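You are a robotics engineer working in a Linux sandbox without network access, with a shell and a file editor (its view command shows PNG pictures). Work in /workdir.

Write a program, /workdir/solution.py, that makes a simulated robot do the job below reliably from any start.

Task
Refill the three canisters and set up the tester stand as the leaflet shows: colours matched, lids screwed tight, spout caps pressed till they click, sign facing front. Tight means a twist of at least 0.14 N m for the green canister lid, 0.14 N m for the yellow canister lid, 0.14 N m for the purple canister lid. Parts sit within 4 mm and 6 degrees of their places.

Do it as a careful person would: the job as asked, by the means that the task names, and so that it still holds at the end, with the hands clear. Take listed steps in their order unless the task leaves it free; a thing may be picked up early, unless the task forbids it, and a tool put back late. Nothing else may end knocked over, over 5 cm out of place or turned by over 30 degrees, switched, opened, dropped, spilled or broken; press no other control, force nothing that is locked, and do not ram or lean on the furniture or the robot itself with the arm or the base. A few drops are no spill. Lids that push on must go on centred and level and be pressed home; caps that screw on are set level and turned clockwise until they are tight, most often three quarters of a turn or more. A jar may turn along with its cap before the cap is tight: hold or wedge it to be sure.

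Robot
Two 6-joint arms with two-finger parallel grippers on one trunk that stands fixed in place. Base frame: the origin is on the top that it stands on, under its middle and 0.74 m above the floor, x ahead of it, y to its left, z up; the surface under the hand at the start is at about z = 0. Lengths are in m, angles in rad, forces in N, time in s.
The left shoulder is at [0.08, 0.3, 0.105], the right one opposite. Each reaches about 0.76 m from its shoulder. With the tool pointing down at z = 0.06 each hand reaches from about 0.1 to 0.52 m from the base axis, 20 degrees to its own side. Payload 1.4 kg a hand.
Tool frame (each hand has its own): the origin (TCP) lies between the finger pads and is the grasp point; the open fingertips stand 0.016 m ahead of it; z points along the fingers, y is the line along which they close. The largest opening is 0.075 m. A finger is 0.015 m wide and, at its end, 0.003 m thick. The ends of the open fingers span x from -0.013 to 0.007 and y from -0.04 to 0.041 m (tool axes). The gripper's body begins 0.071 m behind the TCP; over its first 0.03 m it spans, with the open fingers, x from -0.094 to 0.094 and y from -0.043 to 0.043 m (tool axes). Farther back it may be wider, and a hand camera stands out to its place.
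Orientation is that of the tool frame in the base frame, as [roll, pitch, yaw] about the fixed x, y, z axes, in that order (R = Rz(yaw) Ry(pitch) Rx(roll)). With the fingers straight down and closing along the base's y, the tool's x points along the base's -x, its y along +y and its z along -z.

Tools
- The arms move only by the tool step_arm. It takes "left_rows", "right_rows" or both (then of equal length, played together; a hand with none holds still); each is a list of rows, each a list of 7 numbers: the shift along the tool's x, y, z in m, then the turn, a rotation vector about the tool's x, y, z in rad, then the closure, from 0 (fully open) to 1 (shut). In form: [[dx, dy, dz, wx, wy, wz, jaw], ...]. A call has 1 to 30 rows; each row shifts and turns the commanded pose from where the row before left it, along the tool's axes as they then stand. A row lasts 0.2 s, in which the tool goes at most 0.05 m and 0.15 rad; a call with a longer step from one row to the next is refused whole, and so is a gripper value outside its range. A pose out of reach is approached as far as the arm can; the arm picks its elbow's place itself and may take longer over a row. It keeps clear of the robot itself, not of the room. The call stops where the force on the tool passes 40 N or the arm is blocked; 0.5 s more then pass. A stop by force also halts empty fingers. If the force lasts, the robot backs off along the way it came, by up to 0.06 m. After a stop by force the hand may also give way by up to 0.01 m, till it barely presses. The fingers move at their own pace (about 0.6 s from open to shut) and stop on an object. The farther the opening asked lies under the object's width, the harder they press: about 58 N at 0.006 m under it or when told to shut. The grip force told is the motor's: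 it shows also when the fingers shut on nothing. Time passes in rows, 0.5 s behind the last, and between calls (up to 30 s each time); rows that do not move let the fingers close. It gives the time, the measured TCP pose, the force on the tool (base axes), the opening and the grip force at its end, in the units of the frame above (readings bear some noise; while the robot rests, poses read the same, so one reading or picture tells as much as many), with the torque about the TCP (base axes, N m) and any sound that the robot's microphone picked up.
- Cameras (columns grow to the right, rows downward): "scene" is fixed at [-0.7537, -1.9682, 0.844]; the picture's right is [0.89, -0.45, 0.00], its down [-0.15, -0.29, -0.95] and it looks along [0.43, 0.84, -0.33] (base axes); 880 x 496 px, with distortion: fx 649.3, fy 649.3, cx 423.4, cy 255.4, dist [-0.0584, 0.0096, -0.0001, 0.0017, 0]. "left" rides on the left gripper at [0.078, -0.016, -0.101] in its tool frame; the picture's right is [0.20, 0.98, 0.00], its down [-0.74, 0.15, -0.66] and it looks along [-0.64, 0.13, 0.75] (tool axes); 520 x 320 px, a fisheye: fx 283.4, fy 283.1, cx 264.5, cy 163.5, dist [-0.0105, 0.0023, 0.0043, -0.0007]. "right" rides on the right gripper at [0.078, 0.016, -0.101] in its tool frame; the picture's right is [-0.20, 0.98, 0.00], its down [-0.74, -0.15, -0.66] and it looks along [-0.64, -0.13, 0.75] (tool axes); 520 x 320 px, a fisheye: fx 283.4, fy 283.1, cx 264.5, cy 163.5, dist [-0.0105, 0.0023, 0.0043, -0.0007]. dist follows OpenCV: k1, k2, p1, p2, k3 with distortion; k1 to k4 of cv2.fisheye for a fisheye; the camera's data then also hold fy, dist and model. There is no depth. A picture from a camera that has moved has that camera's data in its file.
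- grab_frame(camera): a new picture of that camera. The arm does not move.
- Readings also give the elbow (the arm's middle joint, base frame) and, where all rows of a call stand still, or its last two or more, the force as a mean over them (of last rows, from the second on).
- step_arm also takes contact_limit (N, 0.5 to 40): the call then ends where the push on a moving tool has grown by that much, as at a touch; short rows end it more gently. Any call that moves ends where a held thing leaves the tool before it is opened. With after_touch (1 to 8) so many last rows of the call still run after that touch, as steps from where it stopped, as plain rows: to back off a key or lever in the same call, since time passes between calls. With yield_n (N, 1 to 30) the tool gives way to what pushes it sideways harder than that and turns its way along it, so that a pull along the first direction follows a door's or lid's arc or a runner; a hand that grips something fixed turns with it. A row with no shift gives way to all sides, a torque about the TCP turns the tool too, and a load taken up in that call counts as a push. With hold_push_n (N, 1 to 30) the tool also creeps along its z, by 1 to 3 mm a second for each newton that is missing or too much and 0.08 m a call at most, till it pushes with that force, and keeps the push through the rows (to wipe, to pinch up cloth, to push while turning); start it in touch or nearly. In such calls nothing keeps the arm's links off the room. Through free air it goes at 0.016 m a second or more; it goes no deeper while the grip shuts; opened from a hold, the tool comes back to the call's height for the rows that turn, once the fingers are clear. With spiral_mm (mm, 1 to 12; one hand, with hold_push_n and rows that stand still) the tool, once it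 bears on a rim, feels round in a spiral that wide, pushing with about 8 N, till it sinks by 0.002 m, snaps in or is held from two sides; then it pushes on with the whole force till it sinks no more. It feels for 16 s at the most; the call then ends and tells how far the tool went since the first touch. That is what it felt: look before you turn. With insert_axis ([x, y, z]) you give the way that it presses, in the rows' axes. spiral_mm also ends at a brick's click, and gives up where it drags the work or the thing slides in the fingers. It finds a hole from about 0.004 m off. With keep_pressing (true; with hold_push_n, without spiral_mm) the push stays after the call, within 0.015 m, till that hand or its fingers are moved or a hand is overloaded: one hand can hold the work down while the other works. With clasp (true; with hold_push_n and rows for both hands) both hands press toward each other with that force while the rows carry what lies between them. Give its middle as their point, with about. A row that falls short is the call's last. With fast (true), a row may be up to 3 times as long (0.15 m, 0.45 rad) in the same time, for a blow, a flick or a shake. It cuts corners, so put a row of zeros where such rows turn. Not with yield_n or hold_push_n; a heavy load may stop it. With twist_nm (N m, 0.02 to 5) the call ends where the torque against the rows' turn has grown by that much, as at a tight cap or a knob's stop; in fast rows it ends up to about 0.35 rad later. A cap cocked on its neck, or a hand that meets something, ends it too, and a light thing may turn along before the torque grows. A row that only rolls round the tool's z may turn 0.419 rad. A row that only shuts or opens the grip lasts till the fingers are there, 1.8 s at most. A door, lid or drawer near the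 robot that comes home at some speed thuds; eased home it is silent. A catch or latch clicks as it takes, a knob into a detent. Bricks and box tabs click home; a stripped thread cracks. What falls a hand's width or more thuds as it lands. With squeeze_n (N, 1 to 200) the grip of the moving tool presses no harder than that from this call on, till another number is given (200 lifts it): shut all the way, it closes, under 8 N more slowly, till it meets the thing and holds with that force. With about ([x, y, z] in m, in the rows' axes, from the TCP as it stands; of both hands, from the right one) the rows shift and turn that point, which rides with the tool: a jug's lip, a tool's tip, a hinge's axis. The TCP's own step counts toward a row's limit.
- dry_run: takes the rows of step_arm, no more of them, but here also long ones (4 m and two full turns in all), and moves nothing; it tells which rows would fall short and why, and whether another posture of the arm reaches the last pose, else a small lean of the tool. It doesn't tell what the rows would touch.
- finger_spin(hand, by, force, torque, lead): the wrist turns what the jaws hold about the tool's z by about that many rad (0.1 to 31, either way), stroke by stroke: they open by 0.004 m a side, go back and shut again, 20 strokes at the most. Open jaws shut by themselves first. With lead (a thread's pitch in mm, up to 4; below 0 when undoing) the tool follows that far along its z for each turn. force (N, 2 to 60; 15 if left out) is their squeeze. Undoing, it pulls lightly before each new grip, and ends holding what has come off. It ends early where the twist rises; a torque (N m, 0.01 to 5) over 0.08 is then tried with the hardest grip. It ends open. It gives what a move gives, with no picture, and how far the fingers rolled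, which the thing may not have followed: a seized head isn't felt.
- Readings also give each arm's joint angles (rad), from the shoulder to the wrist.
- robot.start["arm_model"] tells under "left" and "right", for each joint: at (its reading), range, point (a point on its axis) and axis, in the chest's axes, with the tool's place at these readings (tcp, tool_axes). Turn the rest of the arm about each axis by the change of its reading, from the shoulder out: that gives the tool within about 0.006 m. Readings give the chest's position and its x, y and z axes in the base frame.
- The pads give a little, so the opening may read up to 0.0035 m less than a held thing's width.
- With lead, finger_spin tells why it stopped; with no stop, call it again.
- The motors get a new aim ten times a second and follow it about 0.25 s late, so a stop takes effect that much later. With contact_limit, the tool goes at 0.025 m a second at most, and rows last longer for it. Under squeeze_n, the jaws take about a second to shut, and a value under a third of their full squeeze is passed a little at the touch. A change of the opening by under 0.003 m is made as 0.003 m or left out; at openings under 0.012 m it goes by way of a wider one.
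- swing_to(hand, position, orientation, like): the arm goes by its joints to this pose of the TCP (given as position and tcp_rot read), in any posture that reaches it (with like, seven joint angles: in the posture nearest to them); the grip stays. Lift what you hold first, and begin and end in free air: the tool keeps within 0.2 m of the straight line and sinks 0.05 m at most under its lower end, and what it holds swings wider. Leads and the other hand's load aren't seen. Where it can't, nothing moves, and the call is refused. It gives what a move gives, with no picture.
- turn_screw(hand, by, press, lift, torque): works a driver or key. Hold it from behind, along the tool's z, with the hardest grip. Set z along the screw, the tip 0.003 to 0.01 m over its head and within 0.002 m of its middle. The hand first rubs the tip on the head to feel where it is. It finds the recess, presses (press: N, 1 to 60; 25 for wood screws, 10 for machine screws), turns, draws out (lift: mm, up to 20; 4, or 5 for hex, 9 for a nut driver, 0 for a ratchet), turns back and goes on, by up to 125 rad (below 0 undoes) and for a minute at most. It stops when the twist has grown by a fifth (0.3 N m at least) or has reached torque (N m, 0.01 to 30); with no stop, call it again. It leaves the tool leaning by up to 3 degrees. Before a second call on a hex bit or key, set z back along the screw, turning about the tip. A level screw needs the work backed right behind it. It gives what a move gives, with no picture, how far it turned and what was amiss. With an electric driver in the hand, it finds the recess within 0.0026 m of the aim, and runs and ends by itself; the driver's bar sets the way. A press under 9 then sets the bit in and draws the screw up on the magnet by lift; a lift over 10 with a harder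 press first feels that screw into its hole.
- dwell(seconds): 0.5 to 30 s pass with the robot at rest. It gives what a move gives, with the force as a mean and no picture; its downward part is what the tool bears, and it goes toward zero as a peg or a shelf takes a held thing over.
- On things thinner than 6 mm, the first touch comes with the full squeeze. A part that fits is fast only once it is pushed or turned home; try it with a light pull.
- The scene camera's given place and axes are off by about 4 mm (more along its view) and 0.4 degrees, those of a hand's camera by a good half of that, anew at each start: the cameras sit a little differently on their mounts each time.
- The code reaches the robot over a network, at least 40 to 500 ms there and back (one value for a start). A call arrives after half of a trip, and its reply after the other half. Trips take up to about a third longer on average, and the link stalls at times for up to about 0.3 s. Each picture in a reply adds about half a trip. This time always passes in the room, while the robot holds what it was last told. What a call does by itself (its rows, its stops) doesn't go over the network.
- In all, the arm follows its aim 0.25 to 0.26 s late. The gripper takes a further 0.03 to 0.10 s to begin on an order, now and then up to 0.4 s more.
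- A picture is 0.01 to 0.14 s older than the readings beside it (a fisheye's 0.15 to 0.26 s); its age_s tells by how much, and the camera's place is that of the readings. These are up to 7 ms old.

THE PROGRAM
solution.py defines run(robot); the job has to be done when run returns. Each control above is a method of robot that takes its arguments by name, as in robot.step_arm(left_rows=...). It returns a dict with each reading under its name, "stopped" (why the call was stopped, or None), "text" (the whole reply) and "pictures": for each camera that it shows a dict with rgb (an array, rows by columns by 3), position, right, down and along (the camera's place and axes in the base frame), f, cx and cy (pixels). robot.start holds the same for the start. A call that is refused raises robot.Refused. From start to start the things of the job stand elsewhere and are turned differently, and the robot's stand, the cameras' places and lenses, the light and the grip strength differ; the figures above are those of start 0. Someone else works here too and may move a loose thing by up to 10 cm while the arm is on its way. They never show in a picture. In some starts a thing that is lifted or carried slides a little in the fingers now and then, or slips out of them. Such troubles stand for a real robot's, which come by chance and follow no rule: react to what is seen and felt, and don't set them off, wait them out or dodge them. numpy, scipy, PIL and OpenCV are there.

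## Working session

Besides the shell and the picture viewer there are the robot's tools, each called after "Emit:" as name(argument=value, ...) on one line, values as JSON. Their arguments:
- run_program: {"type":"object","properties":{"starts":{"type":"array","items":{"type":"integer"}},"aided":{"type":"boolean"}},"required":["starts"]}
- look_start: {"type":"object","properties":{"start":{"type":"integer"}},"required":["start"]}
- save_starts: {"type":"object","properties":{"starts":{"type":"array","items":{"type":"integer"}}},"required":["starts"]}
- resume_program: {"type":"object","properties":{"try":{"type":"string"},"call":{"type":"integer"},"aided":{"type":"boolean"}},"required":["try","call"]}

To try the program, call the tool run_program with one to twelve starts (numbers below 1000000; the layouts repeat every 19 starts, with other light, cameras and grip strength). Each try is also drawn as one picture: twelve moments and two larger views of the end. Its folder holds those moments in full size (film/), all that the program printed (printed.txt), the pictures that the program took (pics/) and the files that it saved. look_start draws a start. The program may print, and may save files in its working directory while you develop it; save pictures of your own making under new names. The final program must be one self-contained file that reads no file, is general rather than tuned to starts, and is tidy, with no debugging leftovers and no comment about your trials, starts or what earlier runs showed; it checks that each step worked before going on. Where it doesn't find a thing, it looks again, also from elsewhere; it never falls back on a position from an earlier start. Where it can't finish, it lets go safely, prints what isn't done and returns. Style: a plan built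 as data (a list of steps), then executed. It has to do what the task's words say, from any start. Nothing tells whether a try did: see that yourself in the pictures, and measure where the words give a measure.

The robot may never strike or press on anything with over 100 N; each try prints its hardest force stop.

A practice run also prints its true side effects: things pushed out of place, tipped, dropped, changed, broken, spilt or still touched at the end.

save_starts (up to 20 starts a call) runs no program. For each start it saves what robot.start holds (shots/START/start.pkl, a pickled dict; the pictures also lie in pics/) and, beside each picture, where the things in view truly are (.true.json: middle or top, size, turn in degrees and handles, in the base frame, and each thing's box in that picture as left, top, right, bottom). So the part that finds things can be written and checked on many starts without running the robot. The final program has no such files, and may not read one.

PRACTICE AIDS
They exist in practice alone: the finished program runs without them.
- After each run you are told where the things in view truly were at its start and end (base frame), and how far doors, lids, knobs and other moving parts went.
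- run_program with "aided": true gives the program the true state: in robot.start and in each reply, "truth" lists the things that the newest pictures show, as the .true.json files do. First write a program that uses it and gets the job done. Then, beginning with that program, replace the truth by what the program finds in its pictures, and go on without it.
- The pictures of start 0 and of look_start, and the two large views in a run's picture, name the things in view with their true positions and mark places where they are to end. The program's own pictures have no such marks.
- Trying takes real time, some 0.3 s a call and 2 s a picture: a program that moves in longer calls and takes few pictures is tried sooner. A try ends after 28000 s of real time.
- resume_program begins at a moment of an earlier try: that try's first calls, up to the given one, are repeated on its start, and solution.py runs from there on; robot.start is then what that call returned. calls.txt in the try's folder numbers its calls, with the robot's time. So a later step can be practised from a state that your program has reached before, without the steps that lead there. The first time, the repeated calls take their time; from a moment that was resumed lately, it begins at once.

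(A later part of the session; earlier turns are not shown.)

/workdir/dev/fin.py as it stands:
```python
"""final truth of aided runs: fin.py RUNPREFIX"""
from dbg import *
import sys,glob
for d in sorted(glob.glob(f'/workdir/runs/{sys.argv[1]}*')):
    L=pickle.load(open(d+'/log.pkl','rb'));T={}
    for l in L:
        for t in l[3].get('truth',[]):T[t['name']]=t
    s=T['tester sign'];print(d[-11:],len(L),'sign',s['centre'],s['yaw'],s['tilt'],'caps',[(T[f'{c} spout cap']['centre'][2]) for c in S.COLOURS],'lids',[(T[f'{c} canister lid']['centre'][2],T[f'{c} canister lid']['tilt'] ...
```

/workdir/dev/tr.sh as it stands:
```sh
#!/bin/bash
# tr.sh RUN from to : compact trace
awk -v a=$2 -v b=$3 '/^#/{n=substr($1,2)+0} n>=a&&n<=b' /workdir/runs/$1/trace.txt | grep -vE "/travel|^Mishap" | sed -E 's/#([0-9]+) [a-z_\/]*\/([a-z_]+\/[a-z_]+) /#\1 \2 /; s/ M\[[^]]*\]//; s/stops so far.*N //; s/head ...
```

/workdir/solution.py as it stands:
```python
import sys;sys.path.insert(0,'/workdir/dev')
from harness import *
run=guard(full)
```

Emit:
run_program(starts=[55,57,58,60,61,63,66,70,72,74,76,77], aided=true)

```text
start 55: the program ran to its end; ended at 750 s after 544 calls; force stops 0; side effects: none; picture: runs/055_start55/film.png
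truly, at the start (base frame, m): green wipes canister middle [0.51, 0.155, 0.05], turned -99.0 degrees; green banded wipes roll middle [0.086, -0.103, 0.051], turned -112.0 degrees; yellow wipes canister middle [0.389, 0.271, 0.05], turned -18.0 degrees; yellow banded wipes roll middle [0.523, -0.401, 0.051], turned 8.0 degrees; purple wipes canister middle [0.401, 0.157, 0.05], turned -18.0 degrees; purple banded wipes roll middle [0.455, -0.167, 0.051], turned -37.0 degrees; tester sign middle [0.183, -0.009, 0.028], turned -93.0 degrees; green canister lid middle [0.284, 0.321, 0.012], turned -81.0 degrees; green spout cap middle [0.22, -0.21, 0.007], turned -70.0 degrees; yellow canister lid middle [0.302, 0.128, 0.012], turned -83.0 degrees; yellow spout cap middle [0.398, -0.255, 0.007], turned 23.0 degrees; purple canister lid middle [0.276, 0.227, 0.012], turned -145.0 degrees; purple spout cap middle [0.194, -0.405, 0.007], turned -57.0 degrees; tester stand leaflet middle [0.62, -0.109, 0.133], turned -93.0 degrees; black end cap middle [0.315, -0.625, 0.009], turned -98.0 degrees; slotted block middle [0.183, -0.009, 0.008], turned -93.0 degrees
truly, at the end (base frame, m): green wipes canister middle [0.336, 0.025, 0.056], turned 24.0 degrees; yellow wipes canister middle [0.337, -0.07, 0.056], turned 74.0 degrees; purple wipes canister middle [0.336, -0.166, 0.056], turned 89.0 degrees; purple banded wipes roll middle [0.337, -0.165, 0.061], turned 134.0 degrees; tester sign middle [0.269, -0.07, 0.029], turned -90.0 degrees; green canister lid middle [0.336, 0.025, 0.104], turned 85.0 degrees; green spout cap middle [0.336, 0.025, 0.117], turned -57.0 degrees; yellow canister lid middle [0.337, -0.07, 0.104], turned -83.0 degrees; yellow spout cap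 middle [0.337, -0.07, 0.117], turned 156.0 degrees; purple canister lid middle [0.336, -0.166, 0.104], turned -38.0 degrees; purple spout cap middle [0.336, -0.166, 0.117], turned 109.0 degrees
ok 544 []

start 57: the program ran to its end; ended at 805 s after 545 calls; force stops 0; side effects: none; picture: runs/055_start57/film.png
truly, at the start (base frame, m): green wipes canister middle [0.419, 0.25, 0.05], turned -79.0 degrees; green banded wipes roll middle [0.472, -0.172, 0.051], turned -39.0 degrees; yellow wipes canister middle [0.368, 0.336, 0.05], turned 29.0 degrees; yellow banded wipes roll middle [0.124, -0.173, 0.051], turned 150.0 degrees; purple wipes canister middle [0.427, 0.141, 0.05], turned 10.0 degrees; purple banded wipes roll middle [0.379, -0.338, 0.051], turned -111.0 degrees; tester sign middle [0.187, -0.099, 0.028], turned -91.0 degrees; green canister lid middle [0.167, 0.243, 0.012], turned -91.0 degrees; green spout cap middle [0.225, -0.272, 0.007], turned 65.0 degrees; yellow canister lid middle [0.175, 0.148, 0.012], turned -103.0 degrees; yellow spout cap middle [0.263, -0.422, 0.007], turned -73.0 degrees; purple canister lid middle [0.256, 0.239, 0.012], turned -106.0 degrees; purple spout cap middle [0.23, -0.548, 0.007], turned 95.0 degrees; slotted block middle [0.187, -0.099, 0.008], turned -91.0 degrees; tester stand leaflet middle [0.621, -0.05, 0.133], turned -89.0 degrees; black end cap middle [0.315, -0.625, 0.009], turned -98.0 degrees
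truly, at the end (base frame, m): green wipes canister middle [0.336, 0.026, 0.056], turned 62.0 degrees; yellow wipes canister middle [0.337, -0.07, 0.056], turned 108.0 degrees; purple wipes canister middle [0.336, -0.165, 0.056], turned 100.0 degrees; tester sign middle [0.27, -0.07, 0.029], turned -90.0 degrees; green canister lid middle [0.336, 0.026, 0.104], turned -163.0 degrees; green spout cap middle [0.336, 0.026, 0.117], turned -116.0 degrees; yellow canister lid middle [0.337, -0.07, 0.104], turned 110.0 degrees; yellow spout cap middle [0.337, -0.07, 0.117], turned -104.0 degrees; purple canister lid middle [0.336, -0.165, 0.104], turned -134.0 degrees; purple spout cap middle [0.336, -0.165, 0.117], turned 140.0 degrees
ok 545 ['104:the green roll is not where it was']

start 58: the program ran to its end; ended at 903 s after 565 calls; force stops 0; side effects: none; picture: runs/055_start58/film.png
truly, at the start (base frame, m): green wipes canister middle [0.412, 0.124, 0.05], turned -91.0 degrees; green banded wipes roll middle [0.178, -0.292, 0.051], turned -179.0 degrees; yellow wipes canister middle [0.524, 0.185, 0.05], turned -21.0 degrees; yellow banded wipes roll middle [0.125, -0.513, 0.051], turned 76.0 degrees; purple wipes canister middle [0.451, -0.006, 0.05], turned -18.0 degrees; purple banded wipes roll middle [0.454, -0.195, 0.051], turned 5.0 degrees; tester sign middle [0.194, -0.14, 0.028], turned -61.0 degrees; green canister lid middle [0.289, 0.242, 0.012], turned -122.0 degrees; green spout cap middle [0.298, -0.401, 0.007], turned -70.0 degrees; yellow canister lid middle [0.207, -0.004, 0.012], turned -119.0 degrees; yellow spout cap middle [0.184, -0.44, 0.007], turned -109.0 degrees; purple canister lid middle [0.29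, 0.15, 0.012], turned -88.0 degrees; purple spout cap middle [0.38, -0.505, 0.007], turned -7.0 degrees; slotted block middle [0.194, -0.14, 0.008], turned -61.0 degrees; tester stand leaflet middle [0.625, -0.104, 0.133], turned -91.0 degrees
truly, at the end (base frame, m): green wipes canister middle [0.336, -0.074, 0.056], turned 28.0 degrees; green banded wipes roll middle [0.336, -0.075, 0.061], turned 15.0 degrees; yellow wipes canister middle [0.335, -0.169, 0.056], turned 71.0 degrees; purple wipes canister middle [0.335, -0.265, 0.056], turned 119.0 degrees; tester sign middle [0.27, -0.17, 0.029], turned -90.0 degrees; green canister lid middle [0.336, -0.074, 0.104], turned -108.0 degrees; green spout cap middle [0.336, -0.074, 0.117], turned -10.0 degrees; yellow canister lid middle [0.335, -0.169, 0.104], turned 4.0 degrees; yellow spout cap middle [0.335, -0.169, 0.117], turned 42.0 degrees; purple canister lid middle [0.335, -0.265, 0.104], turned -97.0 degrees; purple spout cap middle [0.335, -0.265, 0.117], turned 98.0 degrees
ok 565 ['47:the green canister has slipped', '132:l; the commanded pose is now the measured one']

start 60: the program ran to its end; ended at 800 s after 585 calls; force stops 0; side effects: none; picture: runs/055_start60/film.png
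truly, at the start (base frame, m): green wipes canister middle [0.452, 0.226, 0.05], turned -97.0 degrees; green banded wipes roll middle [0.199, -0.396, 0.051], turned -108.0 degrees; yellow wipes canister middle [0.418, 0.368, 0.05], turned -47.0 degrees; yellow banded wipes roll middle [0.432, -0.244, 0.051], turned -25.0 degrees; purple wipes canister middle [0.399, 0.128, 0.05], turned -7.0 degrees; purple banded wipes roll middle [0.13, -0.084, 0.051], turned 84.0 degrees; tester sign middle [0.207, 0.022, 0.028], turned -82.0 degrees; green canister lid middle [0.198, 0.336, 0.012], turned 50.0 degrees; green spout cap middle [0.236, -0.262, 0.007], turned 9.0 degrees; yellow canister lid middle [0.211, 0.166, 0.012], turned -68.0 degrees; yellow spout cap middle [0.362, -0.281, 0.007], turned -58.0 degrees; purple canister lid middle [0.367, 0.27, 0.012], turned -103.0 degrees; purple spout cap middle [0.386, -0.388, 0.007], turned -34.0 degrees; tester stand leaflet middle [0.595, -0.143, 0.133], turned -84.0 degrees; slotted block middle [0.207, 0.022, 0.008], turned -82.0 degrees; black end cap middle [0.315, -0.625, 0.009], turned -98.0 degrees
truly, at the end (base frame, m): green wipes canister middle [0.336, 0.025, 0.056], turned 12.0 degrees; yellow wipes canister middle [0.336, -0.071, 0.056], turned 60.0 degrees; purple wipes canister middle [0.336, -0.166, 0.056], turned 53.0 degrees; tester sign middle [0.27, -0.07, 0.029], turned -90.0 degrees; green canister lid middle [0.336, 0.025, 0.104], turned 82.0 degrees; green spout cap middle [0.336, 0.025, 0.117], turned -171.0 degrees; yellow canister lid middle [0.336, -0.071, 0.104], turned 86.0 degrees; yellow spout cap middle [0.336, -0.071, 0.117], turned -29.0 degrees; purple canister lid middle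 [0.336, -0.166, 0.104], turned 169.0 degrees; purple spout cap middle [0.336, -0.166, 0.117], turned 87.0 degrees; tester stand leaflet middle [0.595, -0.143, 0.133], turned -84.0 degrees
ok 585 []

start 61: the program ran to its end; ended at 917 s after 554 calls; force stops 0; side effects: none; picture: runs/055_start61/film.png
truly, at the start (base frame, m): green wipes canister middle [0.431, 0.33, 0.05], turned 20.0 degrees; green banded wipes roll middle [0.366, -0.369, 0.051], turned 17.0 degrees; yellow wipes canister middle [0.407, 0.424, 0.05], turned -23.0 degrees; yellow banded wipes roll middle [0.503, -0.402, 0.051], turned 80.0 degrees; purple wipes canister middle [0.449, 0.22, 0.05], turned -74.0 degrees; purple banded wipes roll middle [0.417, -0.138, 0.051], turned 59.0 degrees; tester sign middle [0.178, -0.021, 0.028], turned -72.0 degrees; green canister lid middle [0.184, 0.354, 0.012], turned -94.0 degrees; green spout cap middle [0.18, -0.19, 0.007], turned -112.0 degrees; yellow canister lid middle [0.226, 0.218, 0.012], turned -107.0 degrees; yellow spout cap middle [0.208, -0.296, 0.007], turned -112.0 degrees; purple canister lid middle [0.321, 0.252, 0.012], turned -98.0 degrees; purple spout cap middle [0.389, -0.234, 0.007], turned -126.0 degrees; black end cap middle [0.315, -0.525, 0.009], turned -98.0 degrees; tester stand leaflet middle [0.607, 0.106, 0.133], turned -94.0 degrees; blue label back middle [0.355, -0.625, 0.009], turned -86.0 degrees
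truly, at the end (base frame, m): green wipes canister middle [0.336, 0.126, 0.056], turned 129.0 degrees; yellow wipes canister middle [0.337, 0.031, 0.056], turned 90.0 degrees; purple wipes canister middle [0.335, -0.065, 0.056], turned 19.0 degrees; tester sign middle [0.27, 0.03, 0.029], turned -90.0 degrees; green canister lid middle [0.336, 0.126, 0.104], turned 151.0 degrees; green spout cap middle [0.336, 0.126, 0.117], turned -66.0 degrees; yellow canister lid middle [0.337, 0.031, 0.104], turned -2.0 degrees; yellow spout cap middle [0.337, 0.031, 0.117], turned -23.0 degrees; purple canister lid middle [0.335, -0.065, 0.104], turned -170.0 degrees; purple spout cap middle [0.335, -0.065, 0.117], turned -96.0 degrees; black end cap middle [0.315, -0.525, 0.009], turned -98.0 degrees
ok 554 []

start 63: the program ran to its end; ended at 890 s after 558 calls; force stops 0; side effects: none; picture: runs/055_start63/film.png
truly, at the start (base frame, m): green wipes canister middle [0.531, 0.343, 0.05], turned -74.0 degrees; green banded wipes roll middle [0.5, -0.331, 0.051], turned 117.0 degrees; yellow wipes canister middle [0.408, 0.517, 0.05], turned 124.0 degrees; yellow banded wipes roll middle [0.344, -0.207, 0.051], turned 96.0 degrees; purple wipes canister middle [0.399, 0.294, 0.05], turned 7.0 degrees; purple banded wipes roll middle [0.145, 0.005, 0.051], turned -149.0 degrees; tester sign middle [0.184, 0.157, 0.028], turned -74.0 degrees; green canister lid middle [0.196, 0.453, 0.012], turned -121.0 degrees; green spout cap middle [0.215, -0.107, 0.007], turned 130.0 degrees; yellow canister lid middle [0.285, 0.288, 0.012], turned -96.0 degrees; yellow spout cap middle [0.352, -0.135, 0.007], turned -176.0 degrees; purple canister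 lid middle [0.306, 0.412, 0.012], turned -100.0 degrees; purple spout cap middle [0.319, -0.308, 0.007], turned -120.0 degrees; black end cap middle [0.315, -0.475, 0.009], turned -98.0 degrees; slotted block middle [0.184, 0.157, 0.008], turned -74.0 degrees; blue label back middle [0.355, -0.575, 0.009], turned -86.0 degrees
truly, at the end (base frame, m): green wipes canister middle [0.336, 0.174, 0.056], turned 47.0 degrees; yellow wipes canister middle [0.337, 0.08, 0.056], turned -155.0 degrees; purple wipes canister middle [0.337, -0.015, 0.056], turned 175.0 degrees; tester sign middle [0.27, 0.08, 0.029], turned -90.0 degrees; green canister lid middle [0.336, 0.174, 0.104], turned -116.0 degrees; green spout cap middle [0.336, 0.174, 0.117], turned 177.0 degrees; yellow canister lid middle [0.337, 0.08, 0.104], turned -16.0 degrees; yellow spout cap middle [0.337, 0.08, 0.117], turned 169.0 degrees; purple canister lid middle [0.337, -0.015, 0.104], turned -52.0 degrees; purple spout cap middle [0.337, -0.015, 0.117], turned -91.0 degrees; black end cap middle [0.315, -0.475, 0.009], turned -98.0 degrees; slotted block middle [0.183, 0.156, 0.008], turned -75.0 degrees
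ok 558 ['199:the green lid is not where it was']

start 66: the program ran to its end; ended at 749 s after 575 calls; force stops 0; side effects: none; picture: runs/055_start66/film.png
truly, at the start (base frame, m): green wipes canister middle [0.383, 0.354, 0.05], turned -72.0 degrees; green banded wipes roll middle [0.422, -0.21, 0.051], turned 92.0 degrees; yellow wipes canister middle [0.409, 0.438, 0.05], turned -94.0 degrees; yellow banded wipes roll middle [0.435, -0.122, 0.051], turned 45.0 degrees; purple wipes canister middle [0.432, 0.267, 0.05], turned 106.0 degrees; purple banded wipes roll middle [0.2, -0.113, 0.051], turned -146.0 degrees; tester sign middle [0.172, 0.062, 0.028], turned -101.0 degrees; green canister lid middle [0.314, 0.466, 0.012], turned 31.0 degrees; green spout cap middle [0.352, -0.17, 0.007], turned -63.0 degrees; yellow canister lid middle [0.287, 0.241, 0.012], turned -103.0 degrees; yellow spout cap middle [0.236, -0.189, 0.007], turned 13.0 degrees; purple canister lid middle [0.161, 0.266, 0.012], turned -77.0 degrees; purple spout cap middle [0.2, -0.385, 0.007], turned -174.0 degrees; black end cap middle [0.315, -0.525, 0.009], turned -98.0 degrees; tester stand leaflet middle [0.6, 0.047, 0.133], turned -90.0 degrees; slotted block middle [0.172, 0.062, 0.008], turned -101.0 degrees
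truly, at the end (base frame, m): green wipes canister middle [0.336, 0.126, 0.056], turned 52.0 degrees; yellow wipes canister middle [0.337, 0.03, 0.056], turned 114.0 degrees; purple wipes canister middle [0.336, -0.066, 0.056], turned -160.0 degrees; tester sign middle [0.27, 0.03, 0.029], turned -90.0 degrees; green canister lid middle [0.336, 0.126, 0.104], turned 139.0 degrees; green spout cap middle [0.336, 0.126, 0.117], turned 145.0 degrees; yellow canister lid middle [0.337, 0.03, 0.104], turned 31.0 degrees; yellow spout cap middle [0.337, 0.03, 0.117], turned 42.0 degrees; purple canister lid middle [0.336, -0.066, 0.104], turned -1.0 degrees; purple spout cap middle [0.336, -0.066, 0.117], turned -175.0 degrees; black end cap middle [0.315, -0.525, 0.009], turned -98.0 degrees
ok 575 []

start 70: the program ran to its end; ended at 965 s after 640 calls; force stops 0; side effects: none; picture: runs/055_start70/film.png
truly, at the start (base frame, m): green wipes canister middle [0.462, 0.223, 0.05], turned -102.0 degrees; green banded wipes roll middle [0.438, -0.188, 0.051], turned 77.0 degrees; yellow wipes canister middle [0.523, 0.312, 0.05], turned -48.0 degrees; yellow banded wipes roll middle [0.444, -0.027, 0.051], turned 95.0 degrees; purple wipes canister middle [0.415, 0.126, 0.05], turned -91.0 degrees; purple banded wipes roll middle [0.163, -0.202, 0.051], turned -144.0 degrees; tester sign middle [0.163, -0.07, 0.028], turned -99.0 degrees; green canister lid middle [0.164, 0.283, 0.012], turned -77.0 degrees; green spout cap middle [0.265, -0.27, 0.007], turned -13.0 degrees; yellow canister lid middle [0.328, 0.153, 0.012], turned -8.0 degrees; yellow spout cap middle [0.395, -0.419, 0.007], turned 69.0 degrees; purple canister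 lid middle [0.183, 0.12, 0.012], turned -82.0 degrees; purple spout cap middle [0.249, -0.437, 0.007], turned 50.0 degrees; tester stand leaflet middle [0.606, -0.142, 0.133], turned -94.0 degrees; slotted block middle [0.163, -0.07, 0.008], turned -99.0 degrees; black end cap middle [0.315, -0.625, 0.009], turned -98.0 degrees
truly, at the end (base frame, m): green wipes canister middle [0.336, 0.025, 0.056], turned 127.0 degrees; yellow wipes canister middle [0.337, -0.07, 0.056], turned 45.0 degrees; yellow banded wipes roll middle [0.335, -0.071, 0.061], turned -110.0 degrees; purple wipes canister middle [0.335, -0.164, 0.056], turned 0.0 degrees; tester sign middle [0.27, -0.07, 0.029], turned -90.0 degrees; green canister lid middle [0.336, 0.025, 0.104], turned 156.0 degrees; green spout cap middle [0.336, 0.025, 0.117], turned 54.0 degrees; yellow canister lid middle [0.337, -0.07, 0.104], turned -49.0 degrees; yellow spout cap middle [0.337, -0.07, 0.117], turned 13.0 degrees; purple canister lid middle [0.335, -0.164, 0.104], turned -51.0 degrees; purple spout cap middle [0.335, -0.164, 0.117], turned 51.0 degrees
ok 640 ['536:l; the commanded pose is now the measured one']

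start 72: the program ran to its end; ended at 816 s after 598 calls; force stops 0; side effects: none; picture: runs/055_start72/film.png
truly, at the start (base frame, m): green wipes canister middle [0.511, 0.215, 0.05], turned -74.0 degrees; green banded wipes roll middle [0.159, -0.283, 0.051], turned -88.0 degrees; yellow wipes canister middle [0.509, 0.359, 0.05], turned -47.0 degrees; yellow banded wipes roll middle [0.471, -0.383, 0.051], turned -91.0 degrees; purple wipes canister middle [0.37, 0.203, 0.05], turned -25.0 degrees; purple banded wipes roll middle [0.192, -0.151, 0.051], turned 58.0 degrees; tester sign middle [0.171, 0.002, 0.028], turned -86.0 degrees; green canister lid middle [0.328, 0.426, 0.012], turned -64.0 degrees; green spout cap middle [0.241, -0.236, 0.007], turned -57.0 degrees; yellow canister lid middle [0.275, 0.196, 0.012], turned -83.0 degrees; yellow spout cap middle [0.387, -0.2, 0.007], turned 145.0 degrees; purple canister lid middle [0.399, 0.294, 0.012], turned -83.0 degrees; purple spout cap middle [0.374, -0.41, 0.007], turned -95.0 degrees; black end cap middle [0.315, -0.575, 0.009], turned -98.0 degrees; orange label back middle [0.27, -0.675, 0.009], turned -87.0 degrees; blue label back middle [0.355, -0.675, 0.009], turned -86.0 degrees
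truly, at the end (base frame, m): green wipes canister middle [0.336, 0.076, 0.056], turned 46.0 degrees; yellow wipes canister middle [0.336, -0.021, 0.056], turned 77.0 degrees; purple wipes canister middle [0.335, -0.115, 0.056], turned 72.0 degrees; tester sign middle [0.27, -0.019, 0.029], turned -90.0 degrees; green canister lid middle [0.336, 0.076, 0.104], turned 8.0 degrees; green spout cap middle [0.336, 0.076, 0.117], turned -117.0 degrees; yellow canister lid middle [0.336, -0.021, 0.104], turned -37.0 degrees; purple canister lid middle [0.335, -0.115, 0.104], turned -140.0 degrees; purple spout cap middle [0.335, -0.115, 0.117], turned -125.0 degrees; tester stand leaflet middle [0.554, -0.079, 0.133], turned -99.0 degrees
ok 598 []

start 74: the program ran to its end; ended at 920 s after 548 calls; force stops 0; side effects: none; picture: runs/055_start74/film.png
truly, at the start (base frame, m): green wipes canister middle [0.51, 0.155, 0.05], turned -99.0 degrees; green banded wipes roll middle [0.086, -0.103, 0.051], turned -112.0 degrees; yellow wipes canister middle [0.389, 0.271, 0.05], turned -18.0 degrees; yellow banded wipes roll middle [0.523, -0.401, 0.051], turned 8.0 degrees; purple wipes canister middle [0.401, 0.157, 0.05], turned -18.0 degrees; purple banded wipes roll middle [0.455, -0.167, 0.051], turned -37.0 degrees; tester sign middle [0.183, -0.009, 0.028], turned -93.0 degrees; green canister lid middle [0.284, 0.321, 0.012], turned -81.0 degrees; green spout cap middle [0.22, -0.21, 0.007], turned -70.0 degrees; yellow canister lid middle [0.302, 0.128, 0.012], turned -83.0 degrees; yellow spout cap middle [0.398, -0.255, 0.007], turned 23.0 degrees; purple canister lid middle [0.276, 0.227, 0.012], turned -145.0 degrees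; purple spout cap middle [0.194, -0.405, 0.007], turned -57.0 degrees; tester stand leaflet middle [0.62, -0.109, 0.133], turned -93.0 degrees; black end cap middle [0.315, -0.625, 0.009], turned -98.0 degrees; slotted block middle [0.183, -0.009, 0.008], turned -93.0 degrees
truly, at the end (base frame, m): green wipes canister middle [0.335, 0.024, 0.056], turned 45.0 degrees; yellow wipes canister middle [0.336, -0.07, 0.056], turned 56.0 degrees; purple wipes canister middle [0.335, -0.165, 0.056], turned 91.0 degrees; purple banded wipes roll middle [0.336, -0.165, 0.061], turned 114.0 degrees; tester sign middle [0.269, -0.07, 0.029], turned -90.0 degrees; green canister lid middle [0.335, 0.024, 0.104], turned 94.0 degrees; green spout cap middle [0.335, 0.024, 0.117], turned 79.0 degrees; yellow canister lid middle [0.336, -0.07, 0.104], turned 126.0 degrees; yellow spout cap middle [0.336, -0.07, 0.117], turned -24.0 degrees; purple canister lid middle [0.335, -0.165, 0.104], turned -84.0 degrees; purple spout cap middle [0.335, -0.165, 0.117], turned 78.0 degrees
ok 548 []

start 76: the program ran to its end; ended at 918 s after 552 calls; force stops 0; side effects: none; picture: runs/055_start76/film.png
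truly, at the start (base frame, m): green wipes canister middle [0.419, 0.25, 0.05], turned -79.0 degrees; green banded wipes roll middle [0.472, -0.172, 0.051], turned -39.0 degrees; yellow wipes canister middle [0.368, 0.336, 0.05], turned 29.0 degrees; yellow banded wipes roll middle [0.124, -0.173, 0.051], turned 150.0 degrees; purple wipes canister middle [0.427, 0.141, 0.05], turned 10.0 degrees; purple banded wipes roll middle [0.379, -0.338, 0.051], turned -111.0 degrees; tester sign middle [0.187, -0.099, 0.028], turned -91.0 degrees; green canister lid middle [0.167, 0.243, 0.012], turned -91.0 degrees; green spout cap middle [0.225, -0.272, 0.007], turned 65.0 degrees; yellow canister lid middle [0.175, 0.148, 0.012], turned -103.0 degrees; yellow spout cap middle [0.263, -0.422, 0.007], turned -73.0 degrees; purple canister lid middle [0.256, 0.239, 0.012], turned -106.0 degrees; purple spout cap middle [0.23, -0.548, 0.007], turned 95.0 degrees; slotted block middle [0.187, -0.099, 0.008], turned -91.0 degrees; tester stand leaflet middle [0.621, -0.05, 0.133], turned -89.0 degrees; black end cap middle [0.315, -0.625, 0.009], turned -98.0 degrees
truly, at the end (base frame, m): green wipes canister middle [0.337, 0.025, 0.056], turned 60.0 degrees; yellow wipes canister middle [0.337, -0.071, 0.056], turned 109.0 degrees; purple wipes canister middle [0.335, -0.165, 0.056], turned 99.0 degrees; tester sign middle [0.27, -0.071, 0.029], turned -90.0 degrees; green canister lid middle [0.337, 0.025, 0.104], turned -162.0 degrees; green spout cap middle [0.337, 0.025, 0.117], turned -101.0 degrees; yellow canister lid middle [0.337, -0.071, 0.104], turned 92.0 degrees; yellow spout cap middle [0.337, -0.071, 0.117], turned -103.0 degrees; purple canister lid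 middle [0.335, -0.165, 0.104], turned 59.0 degrees; purple spout cap middle [0.335, -0.165, 0.117], turned -128.0 degrees
ok 552 ['414:the green cap is not where it was']

start 77: the program ran to its end; ended at 785 s after 546 calls; force stops 0; side effects: none; picture: runs/055_start77/film.png
truly, at the start (base frame, m): green wipes canister middle [0.412, 0.124, 0.05], turned -91.0 degrees; green banded wipes roll middle [0.178, -0.292, 0.051], turned -179.0 degrees; yellow wipes canister middle [0.524, 0.185, 0.05], turned -21.0 degrees; yellow banded wipes roll middle [0.125, -0.513, 0.051], turned 76.0 degrees; purple wipes canister middle [0.451, -0.006, 0.05], turned -18.0 degrees; purple banded wipes roll middle [0.454, -0.195, 0.051], turned 5.0 degrees; tester sign middle [0.194, -0.14, 0.028], turned -61.0 degrees; green canister lid middle [0.289, 0.242, 0.012], turned -122.0 degrees; green spout cap middle [0.298, -0.401, 0.007], turned -70.0 degrees; yellow canister lid middle [0.207, -0.004, 0.012], turned -119.0 degrees; yellow spout cap middle [0.184, -0.44, 0.007], turned -109.0 degrees; purple canister lid middle [0.29, 0.15, 0.012], turned -88.0 degrees; purple spout cap middle [0.38, -0.505, 0.007], turned -7.0 degrees; slotted block middle [0.194, -0.14, 0.008], turned -61.0 degrees; tester stand leaflet middle [0.625, -0.104, 0.133], turned -91.0 degrees
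truly, at the end (base frame, m): green wipes canister middle [0.336, -0.075, 0.056], turned 21.0 degrees; green banded wipes roll middle [0.337, -0.075, 0.061], turned 42.0 degrees; yellow wipes canister middle [0.335, -0.17, 0.056], turned 69.0 degrees; purple wipes canister middle [0.336, -0.266, 0.056], turned 117.0 degrees; tester sign middle [0.27, -0.17, 0.029], turned -90.0 degrees; green canister lid middle [0.336, -0.075, 0.104], turned -88.0 degrees; green spout cap middle [0.336, -0.075, 0.117], turned -10.0 degrees; yellow canister lid middle [0.335, -0.17, 0.104], turned -146.0 degrees; yellow spout cap middle [0.335, -0.17, 0.117], turned -112.0 degrees; purple canister lid middle [0.336, -0.266, 0.104], turned 36.0 degrees; purple spout cap middle [0.336, -0.266, 0.117], turned 68.0 degrees
ok 546 []
```

```bash
cd /workdir/dev; python3 fin.py 055; ./tr.sh 055_start58 40 66 200; echo; ./tr.sh 055_start58 128 145 200; echo;  ./tr.sh 055_start70 532 560 200
```

```text
055_start55 544 sign [0.269, -0.07, 0.029] -90.0 2 caps [0.117, 0.117, 0.117] lids [(0.104, 0), (0.104, 0), (0.104, 0)] rolls [0.061, 0.061, 0.061]
055_start57 545 sign [0.27, -0.07, 0.029] -90.0 1 caps [0.117, 0.117, 0.117] lids [(0.104, 0), (0.104, 0), (0.104, 0)] rolls [0.061, 0.061, 0.061]
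055_start58 565 sign [0.27, -0.17, 0.029] -90.0 0 caps [0.117, 0.117, 0.117] lids [(0.104, 0), (0.104, 0), (0.104, 0)] rolls [0.061, 0.061, 0.061]
055_start60 585 sign [0.27, -0.07, 0.029] -90.0 1 caps [0.117, 0.117, 0.117] lids [(0.104, 0), (0.104, 0), (0.104, 0)] rolls [0.061, 0.061, 0.061]
055_start61 554 sign [0.27, 0.03, 0.029] -90.0 0 caps [0.117, 0.117, 0.117] lids [(0.104, 0), (0.104, 0), (0.104, 0)] rolls [0.061, 0.061, 0.061]
055_start63 558 sign [0.27, 0.08, 0.029] -90.0 0 caps [0.117, 0.117, 0.117] lids [(0.104, 0), (0.104, 0), (0.104, 0)] rolls [0.061, 0.061, 0.061]
055_start66 575 sign [0.27, 0.03, 0.029] -90.0 0 caps [0.117, 0.117, 0.117] lids [(0.104, 0), (0.104, 0), (0.104, 0)] rolls [0.061, 0.061, 0.061]
055_start70 640 sign [0.27, -0.07, 0.029] -90.0 1 caps [0.117, 0.117, 0.117] lids [(0.104, 0), (0.104, 0), (0.104, 0)] rolls [0.061, 0.061, 0.061]
055_start72 598 sign [0.27, -0.019, 0.029] -90.0 0 caps [0.117, 0.117, 0.117] lids [(0.104, 0), (0.104, 0), (0.104, 0)] rolls [0.061, 0.061, 0.061]
055_start74 548 sign [0.269, -0.07, 0.029] -90.0 3 caps [0.117, 0.117, 0.117] lids [(0.104, 0), (0.104, 0), (0.104, 0)] rolls [0.061, 0.061, 0.061]
055_start76 552 sign [0.27, -0.071, 0.029] -90.0 0 caps [0.117, 0.117, 0.117] lids [(0.104, 0), (0.104, 0), (0.104, 0)] rolls [0.061, 0.061, 0.061]
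055_start77 546 sign [0.27, -0.17, 0.029] -90.0 0 caps [0.117, 0.117, 0.117] lids [(0.104, 0), (0.104, 0), (0.104, 0)] rolls [0.061, 0.061, 0.061]
#40 approach/move 2 l p[419.6 128.6 87.1] F[ 1. -0. 2.] g75.0/0.1 
#41 steer/move 1 l p[414.9 129.8 77.1] F[ 4. -1. 1.] g75.0/0.1 
#42 steer/move 1 l p[414. 129.2 77.1] F[ 1. 0. -2.] g75.0/0.0 
#43 look l d0.6/0.07 [ sta gcan ycan pcan prol] true[0.412, 0.124, 0.05] tilt0
#44 steer/move 1 l p[414.4 128.7 77.7] F[-0. 1. -1.] g75.0/0.1 
#45 steer/move 1 l p[416.7 127.5 82.6] F[ 0. 1. -2.] g75.0/0.0 
#46 grip/set_gap 1 {'squeeze_n': 18} l p[418.3 126.8 85.5] F[ 2. 0. -0.] g51.9/13.9 
#47 rise/move 2 l p[418.1 126.7 142.9] F[-3. 1. -3.] g52.5/0.4 
!! TROUBLE the green canister has slipped
#48 attempt/recover dwell {'seconds': 0.5} l p[418. 126.7 143.9] F[-0. 0. -2.] g51.9/13.6 
#48 attempt/recover dwell {'seconds': 0.5} r p[ 319.6 -322.5 405.8] F[-0. 1. -1.] g75.0/0.0 
#49 attempt/recover 1 l p[418. 126.7 143.7] F[-2. 1. -2.] g51.9/13.8 
#50 rise/move 2 l p[418.4 126.3 206. ] F[-5. 2. -5.] g51.9/14.6 
#52 look l d1.9/0.19 [ sta gcan pcan grol gcap ycap pcap rsig] seat[-1.5 -1.6 43.4] tilt[-0.3 0.5] held[1.3 0.2 9.7] true[0.334, -0.077, 0.099] tilt0
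#53 steer/move 1 l p[340.8 -73.8 125.7] F[ 1. -1. 2.] g51.9/14.0 
#54 steer/move 1 l p[342.6 -72. 119.5] F[ 1. -0. 1.] g51.9/12.8 
#55 look l d0.8/0.17 [ sta gcan pcan grol prol gcap ycap pcap rsig] seat[-0.9 -0.2 29.8] tilt[-0. -0.] held[1.5 0.2 9.2] true[0.335, -0.076, 0.085] tilt0
#56 steer/move 1 l p[341.4 -70.9 114.9] F[-1. 2. -1.] g51.9/13.9 
#57 steer/move 1 l p[341.6 -71.3 115.5] F[-4. 5. -2.] g51.9/14.3 
#58 insert/move 1 {'contact_limit': 10} l p[343.6 -71.2 91.3] F[ 1. -3. 4.] g51.9/14.3 
#59 look l d0.1/0.06 [ sta gcan pcan prol gcap pcap rsig] seat[1. 0.9 1.8] tilt[0. 0.] held[1.5 0.2 9. ] true[0.337, -0.075, 0.056] tilt1
#60 let_go/set_gap 1 l p[343.2 -72.2 92.1] F[0. 0. 1.] g66.9/0.0 
#61 rise/move 2 l p[345.3 -73.8 148.2] F[-5. 6. -3.] g66.9/0.0 
#62 look l d2.1/0.05 [ sta gcan pcan grol prol gcap ycap pcap rsig] seat[-1.1 2.  1.8] tilt[ 0.4 -0.2] true[0.337, -0.074, 0.056] tilt0
== place ['yellow canister'] after call 62 t=115
#64 look l d1.3/0.14 [ycan] true[0.524, 0.185, 0.05] tilt0
#65 approach/move 2 l p[527.4 185.3 90.1] F[ 2. -1. 2.] g74.9/0.1 
#66 steer/move 1 l p[527.1 186.  84.7] F[1. 0. 2.] g74.9/0.1 

#128 steer/move 1 r p[ 133.7 -508.2  81.5] F[-0. -1. 1.] g72.0/0.1 
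#129 look r d0.5/0.21 [yrol pcap] true[0.125, -0.513, 0.051] tilt0
#130 steer/move 1 r p[ 134.4 -507.7  80.4] F[-0. 1. -0.] g72.0/0.0 
#131 grip/set_gap 1 {'squeeze_n': 14} r p[ 135.8 -507.1  80. ] F[-0. -1. -0.] g43.3/16.3 
#132 rise/move 2 r p[ 136.5 -508.4 139. ] F[ 1. -1. 1.] g13.4/0.0 stopped in row 2 (right hand): the held thing left the tool; the commanded pose is now the measured one
!! TROUBLE the right arm was stopped in row 2 (right hand): the held thing left the tool; the commanded pose is now the measured one
#133 attempt/recover dwell {'seconds': 0.5} l p[322.1 327.7 410. ] F[-0. 1. -0.] g66.9/0.1 
#133 attempt/recover dwell {'seconds': 0.5} r p[ 136.5 -508.4 139. ] F[ 1. -0. -0.] g0.0/0.1 
#134 recover/set_gap 1 r p[ 136.5 -508.4 139. ] F[0. 0. 1.] g75.0/0.1 
#135 attempt/recover 1 r p[ 136.5 -508.4 139. ] F[-0. -0. 0.] g75.0/0.1 
#136 rise/move 2 r p[ 137.6 -507.9 197.2] F[-1. 2. -3.] g75.0/0.1 
#138 look r d0.6/0.34 [pcap]
#140 look r d1.0/0.30 [pcap]
#142 look r d0.6/0.15 [ycap yrol] true[0.126, -0.513, 0.051] tilt0
#144 look r d1.0/0.51 [yrol gcap pcap] true[0.126, -0.513, 0.051] tilt0
#145 approach/move 2 r p[ 133.1 -510.1  87.2] F[ 0. -0. 2.] g72.0/0.1 

#532 grip/set_gap 1 {'squeeze_n': 14} r p[ 393.8 -422.1  17.2] F[-2. 2. -1.] g32.1/16.0 
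#533 rise/move 1 r p[ 393.9 -422.9  47.3] F[-0. 2. -2.] g32.1/16.1 
#534 look r d0.4/0.15 [ycap] held[ 3. -0.1 6.7] true[0.395, -0.42, 0.037] tilt1
!! TROUBLE the right arm was stopped in row 7 (right hand): the held thing left the tool; the commanded pose is now the measured one
#537 attempt/recover dwell {'seconds': 0.5} l p[309. 321. 404.3] F[ 1. 0. -1.] g0.3/0.0 
#537 attempt/recover dwell {'seconds': 0.5} r p[ 419.3 -340.6 128.8] F[-1. -0. -1.] g0.0/0.1 
#538 recover/set_gap 1 l p[309. 320.7 404.3] F[-1. 0. -0.] g75.0/0.1 
#539 recover/set_gap 1 r p[ 419.2 -340.6 129.5] F[-1. 1. -1.] g75.0/0.0 
#540 attempt/recover 1 r p[ 419.2 -340.6 129.5] F[-0. 1. -0.] g75.0/0.0 
#541 rise/move 2 r p[ 417.3 -340.8 188.8] F[-6. 1. -4.] g75.0/0.1 
#543 look r d1.2/0.45 [ylid plid ycap] true[0.431, -0.423, 0.007] tilt0
#545 look r d2.1/0.50 [ycap] true[0.431, -0.423, 0.007] tilt0
#546 approach/move 2 r p[ 434.2 -428.4  28.2] F[-2. 1. -0.] g54.0/0.1 
#547 steer/move 1 r p[ 427. -426.2  16.7] F[ 2. -1. 1.] g54.0/0.1 
#548 look r d0.3/0.11 [ycap] true[0.431, -0.423, 0.007] tilt0
#549 grip/set_gap 1 {'squeeze_n': 14} r p[ 427.2 -427.  16.6] F[ 3. -1. 2.] g32.1/10.6 
#550 rise/move 1 r p[ 420.2 -425.1  40.7] F[-1. 0. -2.] g32.1/10.4 
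#551 look r d0.1/0.02 [ycap] held[-1.5 -0.1 5.9] true[0.425, -0.423, 0.031] tilt2
#553 look r d2.1/0.24 [ sta ylid plid ycap rsig] seat[ 1.  3.4 26.8] tilt[ 0.7 -1.4] held[-1.6 -0.1 6. ] true[0.339, -0.071, 0.144] tilt2
#554 steer/move 1 r p[331.7 -71.9 138.3] F[-2. 0. -0.] g32.1/10.2 
#555 steer/move 1 r p[332.6 -71.3 137.3] F[1. 1. 0.] g32.1/10.8 
#556 look r d0.8/0.20 [ sta ylid plid ycap rsig] seat[ 0.8 -1.7 11.7] tilt[-0.4 0.4] held[-1.6 -0.1 6. ] true[0.334, -0.07, 0.129] tilt0
#557 steer/move 1 r p[332.7 -70.8 132.4] F[-0. -1. 0.] g32.1/10.8 
#558 insert/move 1 {'contact_limit': 10} r p[333.8 -71.1 125.6] F[ 2. -0. 4.] g32.1/10.7 
#559 look r d0.7/0.11 [ sta ylid plid ycap rsig] seat[-0.2 0.3 0.4] tilt[-0.3 0.2] held[-1.6 -0.1 6. ] true[0.336, -0.069, 0.118] tilt0
#560 let_go/set_gap 1 r p[333.6 -70.5 125.4] F[2. 1. 2.] g47.1/0.1 
```

View /workdir/runs/055_start72/film.png

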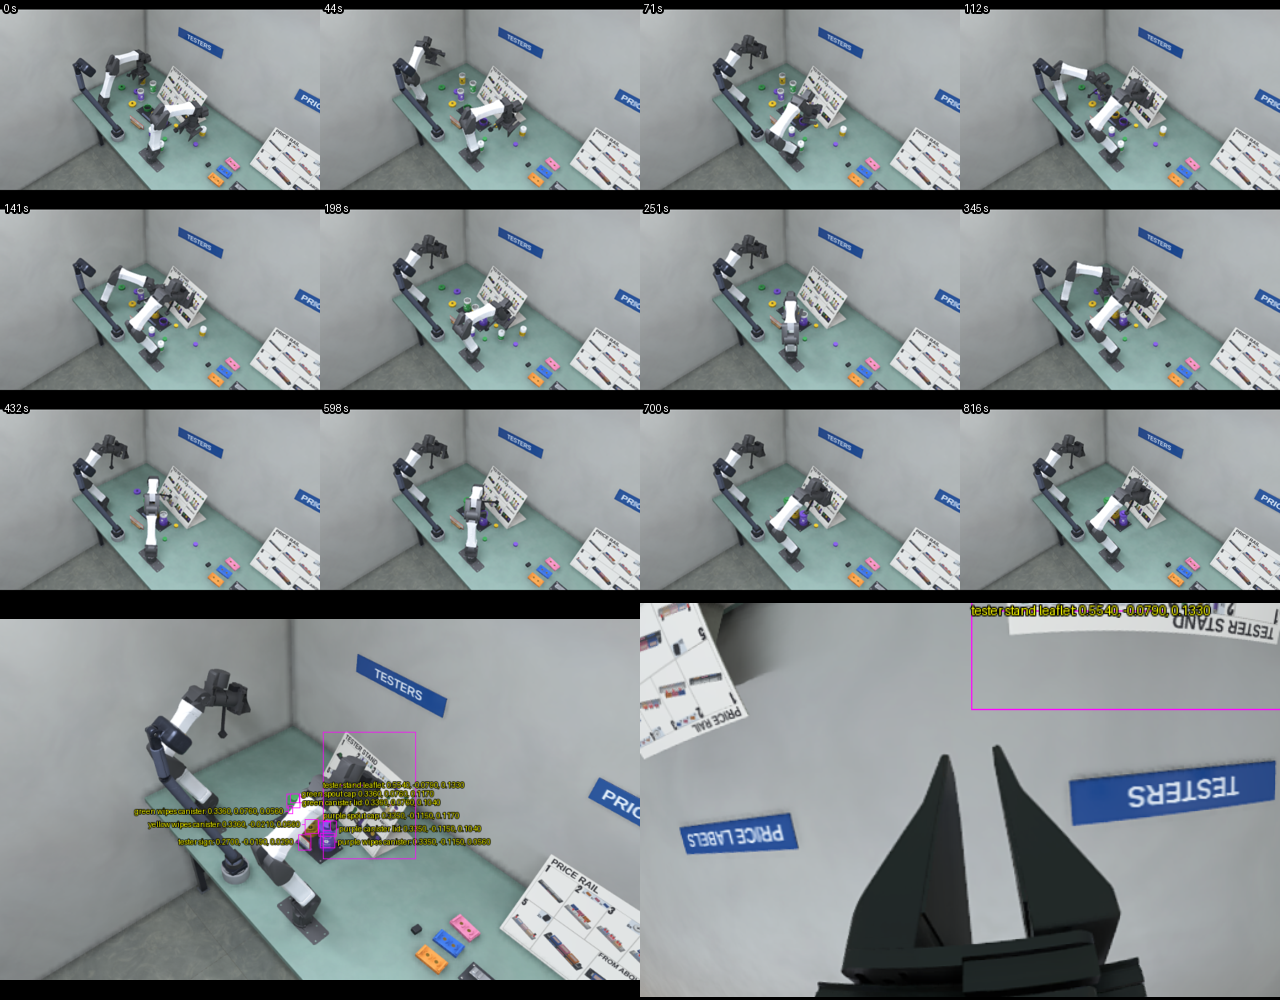

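```bash
cd /workdir; rm -rf dev/src_v46; cp -r dev/src dev/src_v46; cp dev/sol.py solution.py; python3 -c "import solution; print(len(solution.PLAN))"; python3 -m pyflakes solution.py 2>/dev/null; grep -nE "open\(|pickle|truth|imwrite|import " solution.py; wc -l solution.py; awk 'length>135' solution.py | wc -l
```

```text
20
8:import itertools
9:from collections import namedtuple
11:import cv2
12:import numpy as np
13:from scipy.ndimage import binary_closing, minimum_filter1d
14:from scipy.spatial.distance import cdist
15:from scipy.spatial.transform import Rotation
1576 solution.py
0
```

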